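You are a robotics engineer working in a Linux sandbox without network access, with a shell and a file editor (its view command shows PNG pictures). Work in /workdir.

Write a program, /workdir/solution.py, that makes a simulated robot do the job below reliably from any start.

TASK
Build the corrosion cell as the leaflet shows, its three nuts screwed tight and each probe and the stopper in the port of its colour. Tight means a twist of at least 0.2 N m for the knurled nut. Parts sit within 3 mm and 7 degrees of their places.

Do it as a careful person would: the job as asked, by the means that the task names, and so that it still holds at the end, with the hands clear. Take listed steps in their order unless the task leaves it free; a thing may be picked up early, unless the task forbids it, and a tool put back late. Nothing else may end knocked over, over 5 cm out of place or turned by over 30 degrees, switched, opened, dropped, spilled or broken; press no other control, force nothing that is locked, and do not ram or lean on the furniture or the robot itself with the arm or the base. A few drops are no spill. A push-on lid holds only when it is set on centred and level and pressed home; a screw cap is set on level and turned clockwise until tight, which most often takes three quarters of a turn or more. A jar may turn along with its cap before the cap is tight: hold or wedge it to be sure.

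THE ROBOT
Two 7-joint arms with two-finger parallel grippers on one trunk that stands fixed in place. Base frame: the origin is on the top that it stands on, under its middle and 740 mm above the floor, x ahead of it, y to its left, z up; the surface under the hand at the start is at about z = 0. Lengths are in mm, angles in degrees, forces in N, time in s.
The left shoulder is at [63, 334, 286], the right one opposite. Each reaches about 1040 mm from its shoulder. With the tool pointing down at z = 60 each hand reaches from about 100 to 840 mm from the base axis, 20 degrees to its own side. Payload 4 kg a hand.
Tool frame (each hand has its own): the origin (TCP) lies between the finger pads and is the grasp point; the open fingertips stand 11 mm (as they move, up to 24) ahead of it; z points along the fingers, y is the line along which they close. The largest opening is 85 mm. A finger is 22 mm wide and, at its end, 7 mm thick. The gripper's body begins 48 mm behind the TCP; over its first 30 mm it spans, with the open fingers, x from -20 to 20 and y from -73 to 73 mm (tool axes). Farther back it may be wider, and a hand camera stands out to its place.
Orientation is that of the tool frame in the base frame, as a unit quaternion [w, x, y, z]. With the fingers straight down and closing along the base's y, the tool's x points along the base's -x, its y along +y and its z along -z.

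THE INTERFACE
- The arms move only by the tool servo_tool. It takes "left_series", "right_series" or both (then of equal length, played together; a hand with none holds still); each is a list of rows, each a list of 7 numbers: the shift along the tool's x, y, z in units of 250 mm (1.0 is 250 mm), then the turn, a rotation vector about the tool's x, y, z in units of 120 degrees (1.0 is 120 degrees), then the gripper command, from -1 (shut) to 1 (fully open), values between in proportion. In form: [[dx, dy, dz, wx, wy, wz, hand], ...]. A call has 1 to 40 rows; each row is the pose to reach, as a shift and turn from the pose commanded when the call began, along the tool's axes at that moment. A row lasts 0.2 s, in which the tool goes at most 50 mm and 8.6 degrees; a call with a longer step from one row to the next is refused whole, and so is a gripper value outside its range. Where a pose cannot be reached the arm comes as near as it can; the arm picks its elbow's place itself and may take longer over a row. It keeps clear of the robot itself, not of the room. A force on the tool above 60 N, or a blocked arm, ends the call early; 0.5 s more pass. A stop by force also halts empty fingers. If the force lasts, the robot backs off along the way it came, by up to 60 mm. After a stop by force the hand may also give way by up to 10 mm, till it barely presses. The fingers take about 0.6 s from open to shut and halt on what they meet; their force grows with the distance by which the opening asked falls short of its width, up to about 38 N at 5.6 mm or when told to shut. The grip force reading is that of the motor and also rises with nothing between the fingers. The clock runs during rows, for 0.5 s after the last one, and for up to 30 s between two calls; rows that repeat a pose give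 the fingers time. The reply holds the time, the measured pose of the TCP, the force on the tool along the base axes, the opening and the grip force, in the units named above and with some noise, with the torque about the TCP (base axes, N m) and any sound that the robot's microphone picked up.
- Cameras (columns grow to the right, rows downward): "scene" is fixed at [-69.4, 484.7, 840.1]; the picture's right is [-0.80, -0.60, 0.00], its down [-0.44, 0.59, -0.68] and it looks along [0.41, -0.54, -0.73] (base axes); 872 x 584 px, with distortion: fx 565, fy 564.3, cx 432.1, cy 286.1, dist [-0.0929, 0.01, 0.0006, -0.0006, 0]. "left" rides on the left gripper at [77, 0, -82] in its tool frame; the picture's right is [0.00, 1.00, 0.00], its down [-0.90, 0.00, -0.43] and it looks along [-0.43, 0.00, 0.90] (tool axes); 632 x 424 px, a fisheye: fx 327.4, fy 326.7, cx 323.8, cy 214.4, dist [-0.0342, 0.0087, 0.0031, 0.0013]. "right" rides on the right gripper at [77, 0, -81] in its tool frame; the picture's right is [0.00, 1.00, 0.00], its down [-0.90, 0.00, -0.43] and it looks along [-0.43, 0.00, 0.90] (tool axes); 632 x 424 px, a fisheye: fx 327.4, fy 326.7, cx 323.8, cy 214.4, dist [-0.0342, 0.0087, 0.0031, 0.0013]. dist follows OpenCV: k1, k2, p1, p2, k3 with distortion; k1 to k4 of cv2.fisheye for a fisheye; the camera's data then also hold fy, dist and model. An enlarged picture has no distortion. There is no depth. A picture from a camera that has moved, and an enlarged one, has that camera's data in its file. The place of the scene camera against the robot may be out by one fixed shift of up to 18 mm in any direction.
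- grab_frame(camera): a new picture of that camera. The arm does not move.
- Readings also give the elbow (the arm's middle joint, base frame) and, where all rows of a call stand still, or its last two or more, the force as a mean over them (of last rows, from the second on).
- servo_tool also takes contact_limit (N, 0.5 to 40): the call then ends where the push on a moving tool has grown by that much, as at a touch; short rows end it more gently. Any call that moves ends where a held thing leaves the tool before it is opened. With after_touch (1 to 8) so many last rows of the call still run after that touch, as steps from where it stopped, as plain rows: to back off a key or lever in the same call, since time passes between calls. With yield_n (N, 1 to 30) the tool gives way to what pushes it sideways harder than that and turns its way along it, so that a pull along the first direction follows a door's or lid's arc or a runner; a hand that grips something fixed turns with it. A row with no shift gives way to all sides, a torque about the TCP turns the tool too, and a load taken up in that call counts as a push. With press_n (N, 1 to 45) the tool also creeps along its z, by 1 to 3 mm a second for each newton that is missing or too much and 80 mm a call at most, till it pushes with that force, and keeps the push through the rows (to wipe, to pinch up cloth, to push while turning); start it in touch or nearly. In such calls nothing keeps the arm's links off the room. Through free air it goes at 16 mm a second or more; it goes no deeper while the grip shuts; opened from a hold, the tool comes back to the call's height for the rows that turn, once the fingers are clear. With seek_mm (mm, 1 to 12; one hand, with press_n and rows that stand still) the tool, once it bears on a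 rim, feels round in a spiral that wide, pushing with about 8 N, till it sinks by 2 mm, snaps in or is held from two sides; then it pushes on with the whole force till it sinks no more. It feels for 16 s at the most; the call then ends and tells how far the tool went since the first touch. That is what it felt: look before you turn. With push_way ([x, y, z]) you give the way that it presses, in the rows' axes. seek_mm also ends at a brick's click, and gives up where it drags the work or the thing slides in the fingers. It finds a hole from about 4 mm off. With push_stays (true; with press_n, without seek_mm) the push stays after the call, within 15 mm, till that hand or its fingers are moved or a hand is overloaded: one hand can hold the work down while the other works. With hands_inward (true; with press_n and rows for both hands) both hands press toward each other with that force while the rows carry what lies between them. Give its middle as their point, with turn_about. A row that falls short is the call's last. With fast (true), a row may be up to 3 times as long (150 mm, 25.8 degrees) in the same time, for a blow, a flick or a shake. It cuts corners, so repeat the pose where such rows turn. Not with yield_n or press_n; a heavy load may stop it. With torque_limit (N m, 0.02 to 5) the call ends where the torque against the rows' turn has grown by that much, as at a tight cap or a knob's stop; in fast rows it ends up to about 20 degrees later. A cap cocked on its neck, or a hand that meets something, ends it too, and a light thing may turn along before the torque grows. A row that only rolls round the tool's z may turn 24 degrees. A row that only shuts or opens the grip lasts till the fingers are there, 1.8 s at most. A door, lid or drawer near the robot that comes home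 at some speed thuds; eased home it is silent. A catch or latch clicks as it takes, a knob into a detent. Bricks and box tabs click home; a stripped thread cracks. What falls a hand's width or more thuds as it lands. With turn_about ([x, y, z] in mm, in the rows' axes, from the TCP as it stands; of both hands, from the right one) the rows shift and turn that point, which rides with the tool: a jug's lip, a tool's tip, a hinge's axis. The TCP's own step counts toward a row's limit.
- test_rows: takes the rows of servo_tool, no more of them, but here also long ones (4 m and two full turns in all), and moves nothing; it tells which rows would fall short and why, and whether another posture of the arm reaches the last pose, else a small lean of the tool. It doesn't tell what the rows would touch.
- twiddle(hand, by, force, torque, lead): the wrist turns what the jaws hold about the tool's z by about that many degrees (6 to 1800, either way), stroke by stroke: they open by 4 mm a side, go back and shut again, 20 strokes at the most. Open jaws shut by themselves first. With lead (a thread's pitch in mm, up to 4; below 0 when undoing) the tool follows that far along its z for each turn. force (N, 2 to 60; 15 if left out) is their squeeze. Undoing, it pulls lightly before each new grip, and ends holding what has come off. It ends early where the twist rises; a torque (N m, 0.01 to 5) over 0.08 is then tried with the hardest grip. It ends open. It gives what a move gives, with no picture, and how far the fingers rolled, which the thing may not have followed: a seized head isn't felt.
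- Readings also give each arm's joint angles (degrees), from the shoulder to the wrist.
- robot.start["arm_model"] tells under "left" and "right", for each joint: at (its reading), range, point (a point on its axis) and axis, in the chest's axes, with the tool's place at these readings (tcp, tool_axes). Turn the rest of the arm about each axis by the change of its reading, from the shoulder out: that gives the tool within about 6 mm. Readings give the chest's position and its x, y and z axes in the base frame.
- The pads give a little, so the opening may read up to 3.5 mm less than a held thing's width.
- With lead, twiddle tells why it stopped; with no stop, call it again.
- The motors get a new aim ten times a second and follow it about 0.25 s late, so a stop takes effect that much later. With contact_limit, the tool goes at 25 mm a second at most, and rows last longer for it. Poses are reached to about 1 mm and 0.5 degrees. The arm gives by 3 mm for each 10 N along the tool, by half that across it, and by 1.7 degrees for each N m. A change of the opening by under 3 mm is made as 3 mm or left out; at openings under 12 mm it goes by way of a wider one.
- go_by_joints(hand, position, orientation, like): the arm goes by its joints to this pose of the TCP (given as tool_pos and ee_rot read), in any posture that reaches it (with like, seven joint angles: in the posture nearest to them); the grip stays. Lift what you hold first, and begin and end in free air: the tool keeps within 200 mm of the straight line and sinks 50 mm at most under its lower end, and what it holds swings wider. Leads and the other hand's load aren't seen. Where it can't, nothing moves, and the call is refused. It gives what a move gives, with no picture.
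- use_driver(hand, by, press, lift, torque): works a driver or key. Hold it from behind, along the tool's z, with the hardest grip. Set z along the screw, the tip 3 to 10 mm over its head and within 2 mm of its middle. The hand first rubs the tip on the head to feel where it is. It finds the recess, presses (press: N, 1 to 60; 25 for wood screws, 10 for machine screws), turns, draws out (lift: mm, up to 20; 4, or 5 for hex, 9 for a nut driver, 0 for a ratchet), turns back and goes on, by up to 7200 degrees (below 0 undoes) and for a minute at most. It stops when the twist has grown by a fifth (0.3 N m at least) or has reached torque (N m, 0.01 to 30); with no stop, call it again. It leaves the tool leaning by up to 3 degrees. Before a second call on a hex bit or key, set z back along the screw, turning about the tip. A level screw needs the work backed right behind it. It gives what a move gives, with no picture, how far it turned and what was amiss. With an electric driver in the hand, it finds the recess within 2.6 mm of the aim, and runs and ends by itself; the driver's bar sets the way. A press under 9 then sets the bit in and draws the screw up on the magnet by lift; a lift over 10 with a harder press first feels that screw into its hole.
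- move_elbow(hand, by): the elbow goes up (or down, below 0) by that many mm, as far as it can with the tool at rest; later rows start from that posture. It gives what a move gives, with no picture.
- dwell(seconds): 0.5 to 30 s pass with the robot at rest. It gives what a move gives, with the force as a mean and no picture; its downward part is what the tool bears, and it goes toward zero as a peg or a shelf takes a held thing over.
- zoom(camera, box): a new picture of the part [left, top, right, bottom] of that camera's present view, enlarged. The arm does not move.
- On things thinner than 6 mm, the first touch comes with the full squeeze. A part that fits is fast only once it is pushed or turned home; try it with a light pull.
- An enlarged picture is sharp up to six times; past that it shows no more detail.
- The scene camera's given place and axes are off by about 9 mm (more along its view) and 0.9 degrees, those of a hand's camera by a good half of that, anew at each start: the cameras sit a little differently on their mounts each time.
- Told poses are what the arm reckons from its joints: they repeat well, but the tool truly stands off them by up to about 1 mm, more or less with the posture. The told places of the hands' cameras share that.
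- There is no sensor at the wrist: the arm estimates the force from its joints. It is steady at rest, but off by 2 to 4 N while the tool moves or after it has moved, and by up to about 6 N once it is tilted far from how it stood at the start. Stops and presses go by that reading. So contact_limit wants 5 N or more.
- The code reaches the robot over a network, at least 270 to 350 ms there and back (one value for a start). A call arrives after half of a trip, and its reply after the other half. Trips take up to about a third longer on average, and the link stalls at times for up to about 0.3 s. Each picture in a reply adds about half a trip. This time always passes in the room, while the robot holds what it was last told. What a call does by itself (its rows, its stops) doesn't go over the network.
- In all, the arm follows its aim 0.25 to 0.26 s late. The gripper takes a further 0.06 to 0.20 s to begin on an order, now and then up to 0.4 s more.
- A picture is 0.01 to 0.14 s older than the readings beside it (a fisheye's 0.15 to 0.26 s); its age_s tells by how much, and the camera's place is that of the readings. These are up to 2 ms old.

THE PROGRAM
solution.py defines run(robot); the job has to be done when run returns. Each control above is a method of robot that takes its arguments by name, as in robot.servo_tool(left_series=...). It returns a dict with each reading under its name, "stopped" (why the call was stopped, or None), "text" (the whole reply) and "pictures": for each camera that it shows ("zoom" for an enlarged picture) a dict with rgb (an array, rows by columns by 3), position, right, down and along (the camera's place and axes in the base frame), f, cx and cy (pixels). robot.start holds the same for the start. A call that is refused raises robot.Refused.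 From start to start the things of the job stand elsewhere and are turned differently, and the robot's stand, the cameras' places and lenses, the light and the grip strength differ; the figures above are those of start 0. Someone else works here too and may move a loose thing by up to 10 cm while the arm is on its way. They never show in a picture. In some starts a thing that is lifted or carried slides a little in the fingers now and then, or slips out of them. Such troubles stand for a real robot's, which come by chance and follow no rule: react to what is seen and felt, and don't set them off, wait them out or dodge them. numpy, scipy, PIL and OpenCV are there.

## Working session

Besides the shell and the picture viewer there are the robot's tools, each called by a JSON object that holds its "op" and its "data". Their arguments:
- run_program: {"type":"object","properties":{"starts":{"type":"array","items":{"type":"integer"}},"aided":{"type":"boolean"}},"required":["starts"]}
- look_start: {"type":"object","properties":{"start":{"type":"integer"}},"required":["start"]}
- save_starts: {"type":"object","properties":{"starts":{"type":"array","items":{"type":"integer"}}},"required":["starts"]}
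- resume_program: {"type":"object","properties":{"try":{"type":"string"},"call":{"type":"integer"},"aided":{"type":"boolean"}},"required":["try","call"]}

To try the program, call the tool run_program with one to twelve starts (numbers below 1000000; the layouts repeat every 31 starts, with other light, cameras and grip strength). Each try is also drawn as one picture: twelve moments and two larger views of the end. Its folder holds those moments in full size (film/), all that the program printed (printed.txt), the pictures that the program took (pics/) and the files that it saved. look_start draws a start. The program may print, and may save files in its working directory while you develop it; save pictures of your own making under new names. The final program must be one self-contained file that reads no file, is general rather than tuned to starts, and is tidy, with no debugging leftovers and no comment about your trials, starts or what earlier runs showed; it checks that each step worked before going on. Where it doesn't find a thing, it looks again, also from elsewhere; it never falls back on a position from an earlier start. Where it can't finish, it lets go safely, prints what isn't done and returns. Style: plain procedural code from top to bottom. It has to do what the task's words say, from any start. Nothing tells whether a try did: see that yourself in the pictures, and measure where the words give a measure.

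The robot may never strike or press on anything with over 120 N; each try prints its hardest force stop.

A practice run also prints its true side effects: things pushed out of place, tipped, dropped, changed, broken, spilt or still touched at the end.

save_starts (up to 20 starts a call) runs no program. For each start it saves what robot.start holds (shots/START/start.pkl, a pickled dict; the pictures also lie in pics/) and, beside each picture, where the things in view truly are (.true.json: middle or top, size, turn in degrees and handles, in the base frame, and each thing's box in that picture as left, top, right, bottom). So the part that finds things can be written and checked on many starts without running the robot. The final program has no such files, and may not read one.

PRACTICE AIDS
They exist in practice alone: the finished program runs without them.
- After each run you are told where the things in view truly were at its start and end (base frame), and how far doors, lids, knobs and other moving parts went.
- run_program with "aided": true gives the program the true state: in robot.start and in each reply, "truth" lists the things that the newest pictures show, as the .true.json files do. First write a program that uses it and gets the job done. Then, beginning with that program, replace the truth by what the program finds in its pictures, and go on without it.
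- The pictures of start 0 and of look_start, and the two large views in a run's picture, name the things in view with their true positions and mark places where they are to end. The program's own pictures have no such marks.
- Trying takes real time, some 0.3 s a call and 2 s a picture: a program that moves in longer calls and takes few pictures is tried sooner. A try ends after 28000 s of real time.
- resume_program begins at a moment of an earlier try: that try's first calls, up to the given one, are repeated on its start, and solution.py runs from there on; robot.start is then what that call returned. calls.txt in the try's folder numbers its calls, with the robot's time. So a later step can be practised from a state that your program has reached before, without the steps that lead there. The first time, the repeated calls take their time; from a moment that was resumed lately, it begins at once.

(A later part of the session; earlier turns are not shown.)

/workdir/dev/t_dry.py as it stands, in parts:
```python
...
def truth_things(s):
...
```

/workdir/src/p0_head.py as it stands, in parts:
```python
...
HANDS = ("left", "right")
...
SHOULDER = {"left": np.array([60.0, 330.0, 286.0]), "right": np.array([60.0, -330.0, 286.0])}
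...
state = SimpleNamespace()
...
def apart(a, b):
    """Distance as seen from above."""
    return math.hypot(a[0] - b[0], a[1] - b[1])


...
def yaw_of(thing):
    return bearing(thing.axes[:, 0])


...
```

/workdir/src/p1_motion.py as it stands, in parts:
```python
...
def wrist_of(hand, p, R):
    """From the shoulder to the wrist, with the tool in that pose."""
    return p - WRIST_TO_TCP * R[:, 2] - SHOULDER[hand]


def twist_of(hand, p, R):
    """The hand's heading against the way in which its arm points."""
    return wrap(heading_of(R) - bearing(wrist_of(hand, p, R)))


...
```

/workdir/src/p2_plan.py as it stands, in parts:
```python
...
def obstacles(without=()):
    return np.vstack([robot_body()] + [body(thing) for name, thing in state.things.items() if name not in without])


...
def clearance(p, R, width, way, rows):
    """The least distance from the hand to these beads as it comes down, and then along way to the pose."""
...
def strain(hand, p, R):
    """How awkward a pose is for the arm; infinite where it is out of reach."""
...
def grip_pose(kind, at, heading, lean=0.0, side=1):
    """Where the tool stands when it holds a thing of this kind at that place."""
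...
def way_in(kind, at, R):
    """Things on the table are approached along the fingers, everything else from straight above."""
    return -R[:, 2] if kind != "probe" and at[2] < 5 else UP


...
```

```bash
cd /workdir && cat > /tmp/t4.py <<'EOF'
__name__='x'
exec(open('/workdir/dev/t_dry.py').read())
np.set_printoptions(precision=0,suppress=True)
for S in range(20):
    T=truth_things(S)
    for n,t in T.items():
        if t.kind in('nut','cap','disc','tube','lid'):
            d=min(apart(t.at,s) for s in SHOULDER.values())
            if d<135: print(S,n,t.at[:2],'d%.0f'%d,end=' | ')
print()
S=14; state.things=truth_things(S)
for n,t in state.things.items(): print(n[:9],t.at[:2],round(yaw_of(t)),end='; ')
name='second nut'; at=state.things[name].at; rows=obstacles([name,'disc','cap','tube','lid']); print()
for hand in HANDS:
  for lean in (0,8,-8,15,-15,25,-25,35,-35,45,-45,55,65):
    best=[]
    for h in np.arange(-180,180,5.):
        p,R=grip_pose('nut',at,h,lean)
        if 262<np.linalg.norm(wrist_of(hand,p,R))<715: best.append((clearance(p,R,26.5+12,way_in('nut',at,R),rows),h,strain(hand,p,R),twist_of(hand,p,R)))
    if best: print(hand,lean,*np.array(sorted(best)[::-1][:3]))
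EOF
python3 /tmp/t4.py
```

```text
0 third nut [ 145. -401.] d111 | 3 third nut [  93. -220.] d115 | 4 third nut [ 154. -356.] d98 | 6 cap [ 56. 430.] d100 | 7 disc [126. 410.] d104 | 10 disc [ 42. 202.] d129 | 13 second nut [  89. -218.] d116 | 15 cap [130. 427.] d120 | 
base [ 277. -112.] 7; disc [119. 202.] 0; cap [199. 203.] 0; tube [124.  74.] 0; lid [365. 125.] -104; first gra [ 363. -347.] 0; second gr [ 311. -447.] 0; gas tube [ 311. -397.] 0; temperatu [ 363. -447.] 0; port stop [ 311. -347.] 0; reference [ 363. -397.] 0; first nut [ 446. -398.] 0; second nu [ 214. -360.] 0; third nut [ 141. -214.] 0; holder [ 337. -397.] -90; leaflet [ 516. -220.] -91; 
left 0 [  7.  50.  inf 127.] [   7. -130.   inf  -53.] [  6.  45.  inf 122.]
left 8 [  4.  90.  inf 167.] [  3.  45.  15. 119.] [  2.  95.  inf 172.]
left -8 [   7. -145.   14.  -71.] [   6. -150.   15.  -76.] [   5. -140.   13.  -66.]
left 15 [  4.  90.  inf 166.] [  2.  95.  inf 171.] [  0.  85.  inf 160.]
left -15 [  4. -90.   0. -14.] [  2. -85.   0.  -9.] [  0. -95.   0. -20.]
left 25 [  6.  95.  inf 171.] [  4.  90.  inf 164.] [  0.  85.  inf 158.]
left -25 [  6. -85.   0.  -9.] [  4. -90.   0. -16.] [  0. -95.   1. -22.]
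left 35 [ 11. 100.  inf 176.] [  7.  95.  inf 170.] [  4.  90.  inf 163.]
left -35 [ 11. -80.   5.  -4.] [  7. -85.   6. -10.] [  4. -90.   6. -17.]
left 45 [ -1. 175.  12. -89.] [ -1. 170.   8. -94.] [ -1. 165.   4. -99.]
left -45 [ 13. -75.   0.   4.] [ 11. -80.   0.  -4.] [  8. -85.   0. -11.]
left 55 [ -1. 175.  13. -86.] [ -1. 170.   9. -90.] [ -1. 165.   5. -96.]
left 65 [ -1. 175.  16. -83.] [ -1. 170.  11. -88.] [ -1. 165.   6. -93.]
right 25 [ 0. 40.  9. 27.] [ 0. 35.  8. 25.] [ 0. 30.  7. 22.]
right -25 [   0.  175.   inf -177.] [   0.  170.   inf -179.] [  0. 165.  inf 178.]
right 35 [  4. -90.  10. -35.] [ 0. 65.  9. 34.] [ 0. 60.  7. 32.]
right -35 [  4.  90.  inf 145.] [   0.  175.   inf -177.] [   0.  170.   inf -180.]
right 45 [-1. 85. 10. 36.] [-1. 80.  7. 35.] [-1. 75.  5. 33.]
right -45 [ 16.  75.  inf 144.] [ 11.  80.  inf 146.] [  8.  85.  inf 148.]
right 55 [ -1. 100.  10.  35.] [-1. 95.  7. 34.] [-1. 90.  4. 33.]
right 65 [ -1. 115.   9.  32.] [ -1. 110.   6.  32.] [ -1. 105.   4.  32.]
```

```bash
cd /workdir && python3 - <<'EOF'
import cv2,numpy as np
ims=[cv2.imread(f'shots/{s}/pics/000_scene.png') for s in (4,14)]
cv2.imwrite('pics/m.png',np.hstack([cv2.resize(i[100:420,430:790],None,fx=2,fy=2,interpolation=cv2.INTER_CUBIC) for i in ims]))
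EOF
```

```text
(no output)
```

View /workdir/pics/m.png

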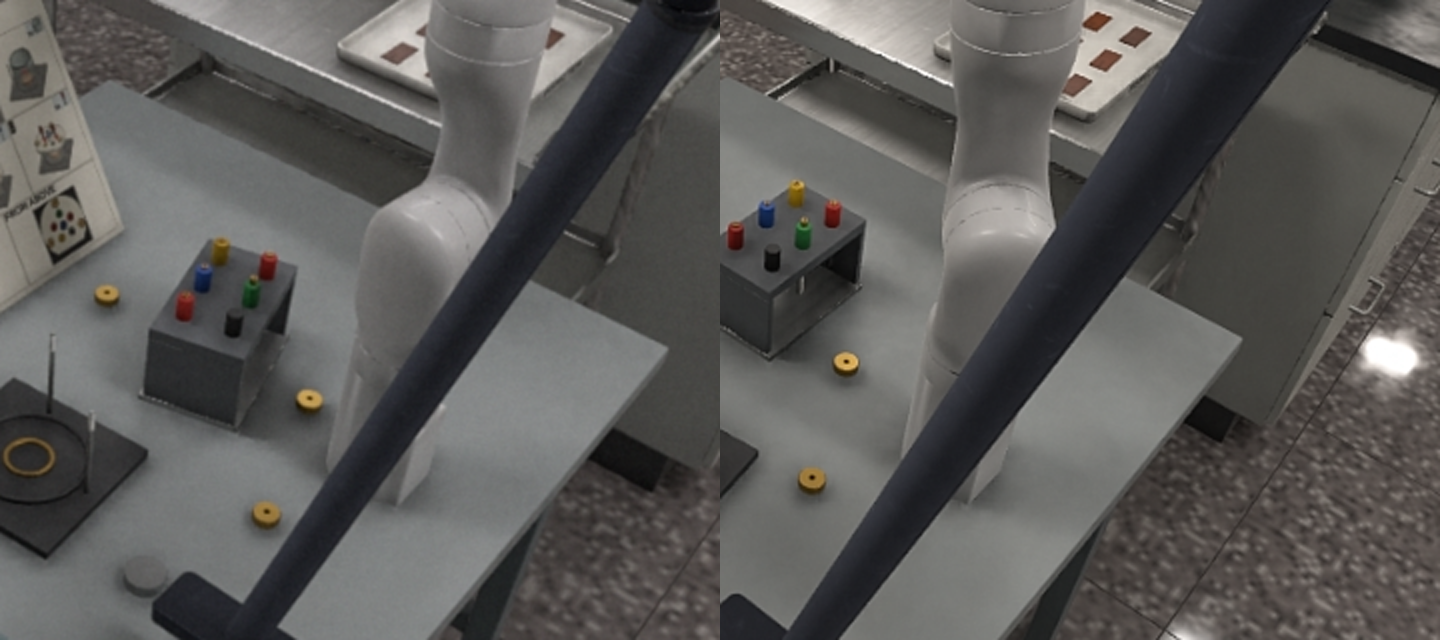

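```bash
cd /workdir; wc -l src/*; cat build.sh
```

```text
  157 src/p0_head.py
  163 src/p1_motion.py
  227 src/p2_plan.py
  304 src/p3_camera.py
  265 src/p4_find.py
  349 src/p5_task.py
 1465 total
#!/bin/bash
# build.sh dev | final
cd /workdir
python3 - "$1" <<'PY'
import sys,re
parts=[open('src/'+f).read().strip('\n') for f in ('p0_head.py','p1_motion.py','p2_plan.py','p3_camera.py','p4_find.py','p5_task.py')]
s='\n\n\n'.join(parts)+'\n'
if sys.argv[1]=='final': s=''.join(l for l in s.splitlines(True) if not re.match(r'\s*(note|peek)\(',l))
else: s+=open('dev/log.py').read()
open('solution.py','w').write(s)
PY
python3 -c "import ast;ast.parse(open('/workdir/solution.py').read())"; python3 -m pyflakes solution.py 2>/dev/null | head; wc -l solution.py
```

```bash
cd /workdir; cat src/p0_head* src/p1_motion*
```

```text
"""Builds the corrosion cell: disc, cap, tube, lid, three nuts, then the probes and the stopper.

Lengths are in mm and angles in degrees, in the base frame unless noted. A hand's heading is the
bearing of its camera side; its lean tips the wrist toward that side. A thing's place is the middle
of its foot (for a probe, of the foot of its handle).
"""
import math
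from types import SimpleNamespace

import cv2
import numpy as np
from scipy import ndimage
from scipy.optimize import least_squares
from scipy.spatial import ConvexHull
from scipy.spatial.transform import Rotation

# The robot.
HANDS = ("left", "right")
SIDE = {"left": 1, "right": -1}
SHOULDER = {"left": np.array([60.0, 330.0, 286.0]), "right": np.array([60.0, -330.0, 286.0])}
UPPER_ARM, FOREARM, WRIST_TO_TCP = 420.8, 314.3, 309.4
CAMERA_PLACE = np.array([77.0, 0.0, -81.7])
CAMERA_AXES = Rotation.from_matrix([[0, -0.9026, -0.4305], [1, 0, 0], [0, -0.4305, 0.9026]]).as_matrix()
UP = np.array([0.0, 0.0, 1.0])
TRAVEL_HEIGHT, HOVER = 330.0, 120.0
NUDGES = ((0, 0), (0, 0), (1.5, 0), (-1.5, 0), (0, 1.5), (0, -1.5), (3, 0), (-3, 0))
SWEEPS = ((340, 0), (260, 60), (480, -60))
MAP_STEP = 3.0
MAP_X, MAP_Y = np.arange(-150.0, 750.0, MAP_STEP), np.arange(-675.0, 720.0, MAP_STEP)

# The kit. width: between the pads; gap: from the foot up to the fingertips; wall: from the axis to the grip.
SHAPES = {
    "disc": SimpleNamespace(radius=19.65, height=14.0, width=40.0, gap=6.5, wall=0.0),
    "cap": SimpleNamespace(radius=25.8, height=12.0, width=51.5, gap=3.0, wall=0.0),
    "tube": SimpleNamespace(radius=55.2, height=80.0, width=5.0, gap=56.0, wall=52.6),
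    "lid": SimpleNamespace(radius=83.4, height=30.0, width=27.3, gap=14.0, wall=0.0),
    "nut": SimpleNamespace(radius=12.9, height=16.0, width=26.5, gap=3.0, wall=0.0),
    "probe": SimpleNamespace(radius=8.15, height=26.0, width=16.8, gap=5.0, wall=0.0),
}
SEAT_HEIGHT = {"disc": 14.0, "cap": 19.0, "tube": 14.0, "lid": 94.0, "nut": 110.0}
ENTRY = {"disc": 4.0, "cap": 9.0, "tube": 12.0, "lid": 27.0, "nut": 11.0}
PITCH = 1.0
PLATE_HALF, PLATE_TOP, RING_RADIUS, RING_TOP = 85.0, 14.0, 24.7, 17.3
STUD_RADIUS, STUD_BEARINGS, STUD_TOP = 68.5, (90.0, 200.0, 340.0), 121.0
LID_THICKNESS, LID_FLAT, BOSS_RADIUS, PORT_RADIUS = 10.0, 65.8, 13.5, 35.9
PAINT_RADIUS, PAINT_RISE, STUD_HOLE, TUBE_BORE, NUT_HUB = 12.3, 1.7, 3.4, 50.1, 5.2
BORES = {"cap": 11.9, "nut": 3.0}
HOLDER_HALF, HOLDER_TOP = (82.0, 50.3), 100.0
LEAFLET_HALF, LEAFLET_DEPTH, LEAFLET_TOP = 210.0, 145.0, 264.0
FIXTURES = ("leaflet", "base", "holder")
NUTS = ("first nut", "second nut", "third nut")
# In the leaflet's order: colour, length of rod under the handle, bearing of the port on the lid (None: the boss).
PROBES = {
    "reference electrode": ("blue", 86.0, None),
    "first graphite electrode": ("red", 62.0, 18.0),
    "second graphite electrode": ("red", 62.0, 162.0),
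    "port stopper": ("black", 16.0, 306.0),
    "temperature probe": ("yellow", 54.0, 234.0),
    "gas tube": ("green", 70.0, 90.0),
}

# Colours against the table's: middle and spread of log brightness, log red over green and log blue over green.
COLOURS = {
    "plate": ((-0.66, 0.03, 0.01), (0.22, 0.04, 0.04)),
    "grey": ((-0.33, 0.01, 0.03), (0.1, 0.03, 0.03)),
    "white": ((0.45, 0.02, -0.02), (0.15, 0.04, 0.04)),
    "cream": ((0.03, 0.04, -0.06), (0.25, 0.025, 0.02)),
    "teal": ((-0.2, -0.11, 0.02), (0.25, 0.04, 0.035)),
    "brass": ((0.0, 0.2, -0.62), (0.7, 0.15, 0.2)),
    "orange": ((-0.16, 0.66, -0.87), (0.5, 0.14, 0.25)),
    "red": ((-0.6, 1.1, -0.15), (0.6, 0.35, 0.2)),
    "green": ((-0.8, -0.73, -0.64), (0.6, 0.28, 0.2)),
    "yellow": ((-0.2, 0.24, -1.3), (0.6, 0.12, 0.35)),
    "blue": ((-0.5, -0.38, 0.54), (0.6, 0.22, 0.18)),
    "black": ((-1.25, 0.04, 0.0), (0.35, 0.08, 0.08)),
}
# The share of a thing's edges that a picture must bear out.
LEAST_SUPPORT = {"base": 0.55, "holder": 0.4, "leaflet": 0.3, "lid": 0.45, "tube": 0.2, "disc": 0.42, "cap": 0.5, "nut": 0.47, "probe": 0.4}

state = SimpleNamespace()


class Unfinished(Exception):
    """The job cannot go on."""


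# ---------------------------------------------------------------- geometry

def turn(axis, degrees):
    return Rotation.from_rotvec(np.asarray(axis, float) * degrees, degrees=True).as_matrix()


def rotvec(R):
    return Rotation.from_matrix(R).as_rotvec(degrees=True)


def wrap(degrees):
    return (degrees + 180.0) % 360.0 - 180.0


def bearing(v):
    return math.degrees(math.atan2(v[1], v[0]))


def spoke(degrees):
    """Level unit vectors at these bearings."""
    a = np.radians(degrees)
    return np.stack([np.cos(a), np.sin(a), np.zeros_like(a)], -1)


def apart(a, b):
    """Distance as seen from above."""
    return math.hypot(a[0] - b[0], a[1] - b[1])


def level_with(p, z):
    return np.array([p[0], p[1], z], float)


def circle(radius, z, count):
    return radius * spoke(np.arange(count) * 360.0 / count) + z * UP


def drum(radius, low, high, count):
    return np.vstack([circle(radius, low, count), circle(radius, high, count)])


def lid_rim(z, count):
    return np.maximum(circle(SHAPES["lid"].radius, z, count), [-math.inf, -LID_FLAT, -math.inf])


def grid(xs, ys, zs):
    return np.stack(np.meshgrid(xs, ys, zs, indexing="ij"), -1).reshape(-1, 3).astype(float)


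def new_thing(name, at, yaw=0.0):
    kind = "nut" if name in NUTS else "probe" if name in PROBES else name
    return SimpleNamespace(name=name, kind=kind, at=np.array(at, float), axes=turn(UP, yaw), in_port=False)


def copy_of(thing):
    return SimpleNamespace(**vars(thing))


def yaw_of(thing):
    return bearing(thing.axes[:, 0])


def tilt_of(thing):
    return math.degrees(math.acos(np.clip(thing.axes[2, 2], -1, 1)))


def on(thing, points):
    """Points given in a thing's own frame, in the base frame."""
    return thing.at + np.asarray(points, float) @ thing.axes.T


# ---------------------------------------------------------------- moving the arms

def tool_axes(heading, lean=0.0):
    return turn(UP, heading) @ np.diag([1.0, -1.0, -1.0]) @ turn([0, 1, 0], -lean)


def heading_of(R):
    return bearing(R[:, 1]) + 90.0


def fingertip(width):
    """How far the fingertips stand ahead of the TCP at this opening."""
    return math.sqrt(57.5 ** 2 - (width / 2 - 5.5) ** 2) - 33.0


def wrist_of(hand, p, R):
    """From the shoulder to the wrist, with the tool in that pose."""
    return p - WRIST_TO_TCP * R[:, 2] - SHOULDER[hand]


def twist_of(hand, p, R):
    """The hand's heading against the way in which its arm points."""
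    return wrap(heading_of(R) - bearing(wrist_of(hand, p, R)))


def posture(hand, p, R):
    """Joint angles that put the tool there with the elbow up."""
    wrist = wrist_of(hand, p, R)
    d, azimuth = np.linalg.norm(wrist), bearing(wrist)
    a, b = UPPER_ARM, FOREARM
    elbow = math.degrees(math.acos(np.clip((d * d - a * a - b * b) / (2 * a * b), -1, 1)))
    pitch = math.degrees(math.acos(wrist[2] / d) - math.acos(np.clip((a * a + d * d - b * b) / (2 * a * d), -1, 1)))
    M = (turn(UP, azimuth) @ turn([0, 1, 0], pitch + elbow)).T @ R @ turn(UP, 180)
    roll = (bearing(M[:, 2]) + 90) % 180 - 90
    M = turn(UP, -roll) @ M
    bend, spin = math.degrees(math.atan2(M[0, 2], M[2, 2])), math.degrees(math.atan2(M[1, 0], M[1, 1]))
    s = SIDE[hand]
    return np.array([-s * azimuth, pitch, 0.0, elbow, s * roll, bend, s * spin])


def ask(method, **arguments):
    reply = getattr(state.robot, method)(**arguments)
    if "clock" in reply:
        state.now = reply
    return reply


def tool_pose(hand):
    w, x, y, z = state.now[hand + "_ee_rot"]
    return np.array(state.now[hand + "_tool_pos"], float), Rotation.from_quat([x, y, z, w]).as_matrix()


def track(hand, p, R, sure):
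    """Keeps up the estimate of the pose last commanded, from which the next rows count."""
    measured_p, measured_R = tool_pose(hand)
    shift, twist = measured_p - p, rotvec(measured_R @ R.T)
    if not sure or np.linalg.norm(shift) > 1.5 or np.linalg.norm(twist) > 0.8:
        state.aim[hand], state.trust[hand] = (measured_p, measured_R), 1
        return
    n = state.trust[hand] = min(state.trust[hand] + 1, 4)
    state.aim[hand] = (p + shift / n, turn(twist, 1 / n) @ R)


def rows_to(hand, poses):
    p0, R0 = state.aim[hand]
    return np.array([[*(R0.T @ (p - p0) / 250), *(rotvec(R0.T @ R) / 120), state.grip[hand]] for p, R in poses]).tolist()


def play(hand, poses, **options):
    """Goes through the poses, in calls short enough to turn by less than half a turn."""
    for first in range(0, len(poses), 24):
        chunk = poses[first:first + 24]
        reply = ask("servo_tool", **{hand + "_series": rows_to(hand, chunk)}, **options)
        track(hand, *chunk[-1], sure=not reply["stopped"] and "press_n" not in options)
        if reply["stopped"]:
            break
    return reply


def steps(first, last, step):
    """Poses along the straight line from one pose to another."""
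    (p0, R0), (p, R) = first, last
    twist = rotvec(R @ R0.T)
    n = max(1, math.ceil(np.linalg.norm(p - p0) / step), math.ceil(np.linalg.norm(twist) / 7))
    return [(p0 + (p - p0) * k / n, turn(twist, k / n) @ R0) for k in range(1, n + 1)]


def move(hand, p, R=None, step=30.0, **options):
    poses = steps(state.aim[hand], (p, state.aim[hand][1] if R is None else R), step)
    return play(hand, poses + poses[-1:], **options)


def set_opening(hand, width):
    state.grip[hand] = float(np.clip(width / 42.5 - 1, -1, 1))
    return play(hand, [state.aim[hand]] * 2)


def opening(hand):
    return float(state.now[hand + "_width"])


def around(hand, outward, radius, z, twist=0.0, lean=0.0):
    """A pose in polar terms about the hand's shoulder; outward is the angle away from the other arm."""
    azimuth = outward * SIDE[hand]
    return SHOULDER[hand] * [1, 1, 0] + radius * spoke(azimuth) + z * UP, tool_axes(azimuth + twist, lean)


def swing(hand, p, R):
    """Goes by the joints, which also puts the elbow up again. Both ends must be high in free air."""
    x, y, z, w = Rotation.from_matrix(R).as_quat().tolist()
    try:
        reply = ask("go_by_joints", hand=hand, position=p.tolist(), orientation=[w, x, y, z], like=posture(hand, p, R).tolist())
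    except state.robot.Refused:
        return False
    state.trust[hand] = 4
    track(hand, p, R, sure=not reply["stopped"])
    return np.linalg.norm(tool_pose(hand)[0] - p) < 10


def within_reach(hand, p, R):
    """The pose, drawn in toward the shoulder as far as the arm's length calls for."""
    wrist = wrist_of(hand, p, R)
    excess = math.hypot(wrist[0], wrist[1]) - math.sqrt(max(715.0 ** 2 - wrist[2] ** 2, 0.0))
    return p - max(0.0, excess) * spoke(bearing(wrist)), R


def overhead(hand, p, R):
    """The upright pose at travelling height over a lower one."""
    if p[2] > TRAVEL_HEIGHT - 5:
        return p, R
    return within_reach(hand, level_with(p, TRAVEL_HEIGHT), tool_axes(heading_of(R)))


def rise(hand):
    if state.aim[hand][0][2] < TRAVEL_HEIGHT - 5:
        move(hand, *overhead(hand, *state.aim[hand]), step=40)


def park(hand):
    if not state.parked[hand]:
        rise(hand)
        state.parked[hand] = swing(hand, *around(hand, 40, 350, 420))


def travel(hand, p, R):
    """Takes an empty hand up, over everything on the table and down to the pose. The other arm stands aside."""
    park(HANDS[1 - HANDS.index(hand)])
    rise(hand)
    state.parked[hand] = False
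    top = overhead(hand, p, R)
    if not swing(hand, *top) and not (swing(hand, *around(hand, -10, 380, 400)) and swing(hand, *top)):
        return False
    if p[2] < top[0][2]:
        move(hand, p, R, step=40)
    return np.linalg.norm(tool_pose(hand)[0] - p) < 10


def reaches(hand, p, R):
    """Asks the robot whether a straight line from here ends at that pose."""
    reply = ask("test_rows", **{hand + "_series": rows_to(hand, [(p, R)])})
    return "fall short" not in reply["text"]
```

```bash
cd /workdir; cat src/p2_plan*
```

```text
# ---------------------------------------------------------------- choosing grips that reach and touch nothing

def beads(points, radius=0.0):
    points = np.asarray(points, float)
    return np.column_stack([points, np.full(len(points), radius)])


def body(thing):
    """A thing's upper surface, as beads: rows of x, y, z and radius."""
    if thing.kind == "base":
        side = np.linspace(-PLATE_HALF, PLATE_HALF, 15)
        studs = [STUD_RADIUS * spoke(a) + z * UP for a in STUD_BEARINGS for z in np.arange(STUD_TOP - 3, 14, -6)]
        parts = [beads(grid(side, side, [PLATE_TOP])), beads(circle(58.5, 22, 60), 3), beads(studs, 3)]
    elif thing.kind == "holder":
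        x, y = HOLDER_HALF
        parts = [beads(grid(np.linspace(-x, x, 21), np.linspace(-y, y, 15), [HOLDER_TOP])),
                 beads(grid(np.linspace(-x, x, 15), [-y, y], [20, 40, 60, 80])),
                 beads(grid([-x, x], np.linspace(-y, y, 11), [20, 40, 60, 80])),
                 beads(grid(np.linspace(-x, x, 21), [-y - 4, y + 4], [4]))]
    elif thing.kind == "leaflet":
        panel = grid(np.linspace(-LEAFLET_HALF, LEAFLET_HALF, 29), np.linspace(0, LEAFLET_DEPTH, 23), [0])
        parts = [beads(panel + np.outer(panel[:, 1], UP) * LEAFLET_TOP / LEAFLET_DEPTH, 6)]
    elif thing.kind == "lid":
        rim = lid_rim(LID_THICKNESS, 60)
        parts = [beads(rim), beads(rim * [0.6, 0.6, 1]), beads(circle(BOSS_RADIUS, SHAPES["lid"].height, 12))]
    else:
        shape = SHAPES[thing.kind]
        top = shape.height + (8 if thing.kind == "probe" else 0)
        parts = [beads(circle(shape.radius, z, int(shape.radius) + 4)) for z in np.arange(top, 0, -20)]
    rows = np.vstack(parts)
    return np.column_stack([on(thing, rows[:, :3]), rows[:, 3]])


def robot_body():
    """The trunk between the arms, and the arms' own columns."""
    pole = np.linspace([0, 0, 105], [-180, 0, 800], 50)
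    plate = grid(np.linspace(-118, 76, 21), np.linspace(-32, 32, 7), [88, 112])
    parts = [beads(pole, 21), beads(plate, 3), beads(grid([0], [0], np.arange(0, 70, 10)), 54)]
    for x, y, z in SHOULDER.values():
        parts += [beads(grid([x], [y], np.arange(0, z, 15)), 56), beads([[x, y, z]], 80)]
    return np.vstack(parts)


def obstacles(without=()):
    return np.vstack([robot_body()] + [body(thing) for name, thing in state.things.items() if name not in without])


def hand_boxes(width):
    """The hand in its own frame, as the low and high corners of boxes."""
    half, tip = width / 2, fingertip(width)
    span = 64 + width / 8
    return np.array([
        [[-11, half, tip - 45], [11, half + 13, tip]],
        [[-11, -half - 13, tip - 45], [11, -half, tip]],
        [[-19, 0.7 * half, -60], [19, half + 33, tip - 41]],
        [[-19, -half - 33, -60], [19, -0.7 * half, tip - 41]],
        [[-20, -span, -100], [20, span, -55]],
        [[-38, -42, -330], [38, 42, -82]],
        [[-54, -20, -118], [-30, 20, -82]],
        [[30, -16, -125], [104, 16, -78]],
        [[30, -50, -165], [82, 50, -138]],
    ], float)


def room(boxes, p, R, rows):
    """The least distance from boxes that ride on the tool to these beads, up to 40 mm."""
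    local = (rows[:, :3] - p) @ R
    low, high = boxes[:, 0].min(0), boxes[:, 1].max(0)
    near = (np.abs(local - (low + high) / 2) < (high - low) / 2 + rows[:, 3:] + 40).all(1)
    outside = np.maximum(np.maximum(boxes[:, :1] - local[near], local[near] - boxes[:, 1:]), 0)
    return (np.linalg.norm(outside, axis=2) - rows[near, 3]).min(initial=40.0)


def clearance(p, R, width, way, rows):
    """The least distance from the hand to these beads as it comes down, and then along way to the pose."""
    boxes = hand_boxes(width)
    lowest = p[2] + np.minimum(boxes[:, 0] * R[2], boxes[:, 1] * R[2]).sum(1)
    if lowest[2:].min() < lowest[:2].min() + 15:
        return -1.0
    rows = rows[rows[:, 2] + rows[:, 3] > lowest.min() - 1]
    offsets = [back * way for back in (0, 35, 80, HOVER)] + [HOVER * way + up * UP for up in (70, 150)]
    return min(room(boxes, p + offset, R, rows) for offset in offsets)


def strain(hand, p, R):
    """How awkward a pose is for the arm; infinite where it is out of reach."""
    distance = np.linalg.norm(wrist_of(hand, p, R))
    if not 262 < distance < 700:
        return math.inf
    swing_angle, _, _, _, twist, bend, spin = np.abs(posture(hand, p, R))
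    if swing_angle > 150 or bend > 110 or spin > 140 or abs(twist_of(hand, p, R)) > 150:
        return math.inf
    return (spin / 60) ** 2 + (twist / 40) ** 2 + max(0, 310 - distance) / 5 + max(0, distance - 630) / 5


def pose_cost(hand, p, R, width, way, rows):
    cost = strain(hand, p, R)
    if math.isinf(cost):
        return cost
    least = clearance(p, R, width, way, rows)
    return math.inf if least < 3 else cost + 60 / least


def grip_pose(kind, at, heading, lean=0.0, side=1):
    """Where the tool stands when it holds a thing of this kind at that place."""
    shape, R = SHAPES[kind], tool_axes(heading, lean)
    gap = 3.0 if kind == "disc" and lean else shape.gap
    rise_of_corner = 8 * math.cos(math.radians(lean)) + 11 * abs(math.sin(math.radians(lean)))
    pinch = at + side * shape.wall * R[:, 1] + (gap + rise_of_corner) * UP
    return pinch - (fingertip(shape.width) - 8) * R[:, 2], R


def way_in(kind, at, R):
    """Things on the table are approached along the fingers, everything else from straight above."""
    return -R[:, 2] if kind != "probe" and at[2] < 5 else UP


def heading_costs(hand, kind, at, headings, lean, side, spare, rows):
    rows = rows[np.hypot(*(rows[:, :2] - at[:2]).T) < 260 + 8 * abs(lean)]
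    costs = []
    for heading in headings:
        p, R = grip_pose(kind, at, heading, lean, side)
        costs.append(pose_cost(hand, p, R, SHAPES[kind].width + spare, way_in(kind, at, R), rows))
    return np.array(costs)


def plan_carry(name, goal, hands, leans, shunned):
    """The cheapest way for one hand to take a thing and set it down at goal, or None."""
    thing, rows = state.things[name], obstacles([name])
    headings = np.arange(-180.0, 180.0, 10.0)
    keyed = goal.yaw is not None
    swivel = wrap(goal.yaw - yaw_of(thing)) if keyed else 0.0
    best = None
    for lean in leans:
        if best and best.cost < abs(lean) + 12:
            break
        for hand in hands:
            for side in (1, -1) if SHAPES[thing.kind].wall else (1,):
                take = heading_costs(hand, thing.kind, thing.at, headings, lean, side, 20, rows)
                for earlier in shunned:
                    if (earlier.hand, earlier.lean) == (hand, lean):
                        take[np.abs(wrap(headings - earlier.take)) < 25] += 15
                if np.isinf(take).all():
                    continue
                leave = heading_costs(hand, thing.kind, goal.at, headings + swivel, lean, side, 12, rows)
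                i = np.argmin(take + leave if keyed else take)
                j = i if keyed else np.argmin(leave)
                cost = take[i] + leave[j] + abs(lean)
                if cost < (best.cost if best else math.inf):
                    best = SimpleNamespace(hand=hand, lean=lean, side=side, take=headings[i], leave=headings[j] + swivel,
                                           goal=goal, cost=cost)
    return best


def resting_goal(name, at):
    return SimpleNamespace(at=at, yaw=None, entry=PROBES[name][1] if name in PROBES else 0.0, seat=False)


def resting_places(name):
    """Bare places on the table where a thing can be put down and taken again, the roomiest first."""
    rows, radius = obstacles([name]), SHAPES[state.things[name].kind].radius
    rows = rows[rows[:, 2] - rows[:, 3] < 200]
    places = []
    for at in grid(np.arange(130, 521, 20), np.arange(-400, 401, 20), [0]):
        free = (np.hypot(*(rows[:, :2] - at[:2]).T) - rows[:, 3]).min() - radius
        on_table = (state.table @ [at[0], at[1], 1]).max() < -radius
        reach = [apart(at, SHOULDER[hand]) for hand in HANDS]
        if free > 15 and on_table and max(reach) < 660 and min(reach) > 200:
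            places.append((min(free, 90) - 0.1 * abs(min(reach) - 400), at))
    chosen = []
    for _, at in sorted(places, key=lambda place: -place[0]):
        if all(apart(at, other) > 50 for other in chosen):
            chosen.append(at)
    return chosen[:8]


def plan_move(name, goal, shunned):
    """Plans the way to the seat; where no upright grip does it, the way to a resting place on the table."""
    thing = state.things[name]
    if thing.kind == "probe":
        return plan_carry(name, goal, HANDS, (0, 8, -8, 15, -15, 22, -22), shunned)
    best = plan_carry(name, goal, HANDS, (0,), shunned)
    if best and best.cost < 35:
        return best
    start = thing.at
    for at in resting_places(name):
        thing.at = at
        onward = plan_carry(name, goal, HANDS, (0,), ())
        thing.at = start
        if onward and onward.cost + 15 < (best.cost if best else math.inf):
            first = plan_carry(name, resting_goal(name, at), HANDS, (0, 15, -15, 25, -25, 35, 45), shunned)
            if first and (not best or first.cost + 15 < best.cost + abs(first.lean)):
                return first
    return best


def plan_stance(name):
    """The hand, the middle heading and the sweep to either side with which a nut on its stud can be turned."""
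    nut, rows = state.things[name], obstacles([name])
    headings = np.arange(-180.0, 180.0, 10.0)
    costs = {hand: heading_costs(hand, "nut", nut.at, headings, 0, 1, 16, rows) for hand in HANDS}
    options = []
    for hand in HANDS:
        for tens in (9, 7, 5, 3):
            worst = ndimage.maximum_filter1d(costs[hand], 2 * tens + 1, mode="wrap")
            options.append((worst.min() + 4 * (9 - tens), hand, headings[np.argmin(worst)], 10.0 * tens))
    cost, hand, heading, sweep = min(options)
    if math.isinf(cost):
        raise Unfinished(f"no hand can turn the {name}")
    return SimpleNamespace(hand=hand, heading=heading, sweep=sweep)


def route(hand, first, last, bow=0.0):
    """Poses from one pose to another at its height. The wrist goes straight, but for a bow and the arm's own column."""
    wrists = [wrist_of(hand, *pose) for pose in (first, last)]
    (a0, a1), (r0, r1) = [bearing(wrist) for wrist in wrists], [math.hypot(*wrist[:2]) for wrist in wrists]
    t0, t1 = [twist_of(hand, *pose) for pose in (first, last)]
    lean0, lean1 = [turn(UP, -heading_of(R)) @ R for _, R in (first, last)]
    span, poses = (a1 - a0) / 180, [first]
    for s in np.linspace(0.125, 1, 8):
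        chord = max(np.sinc(span), 0.0) / (np.sinc(span * (1 - s)) * (1 - s) / r0 + np.sinc(span * s) * s / r1)
        radius = r1 if s == 1 else max(chord + bow * math.sin(math.pi * s), min(r0, r1, 230))
        azimuth = a0 + s * (a1 - a0)
        R = turn(UP, azimuth + t0 + s * (t1 - t0)) @ turn(rotvec(lean1 @ lean0.T), s) @ lean0
        p = level_with(SHOULDER[hand] + radius * spoke(azimuth) + WRIST_TO_TCP * R[:, 2], first[0][2])
        poses += steps(poses[-1], within_reach(hand, p, R), 36)
    return poses[1:]
```

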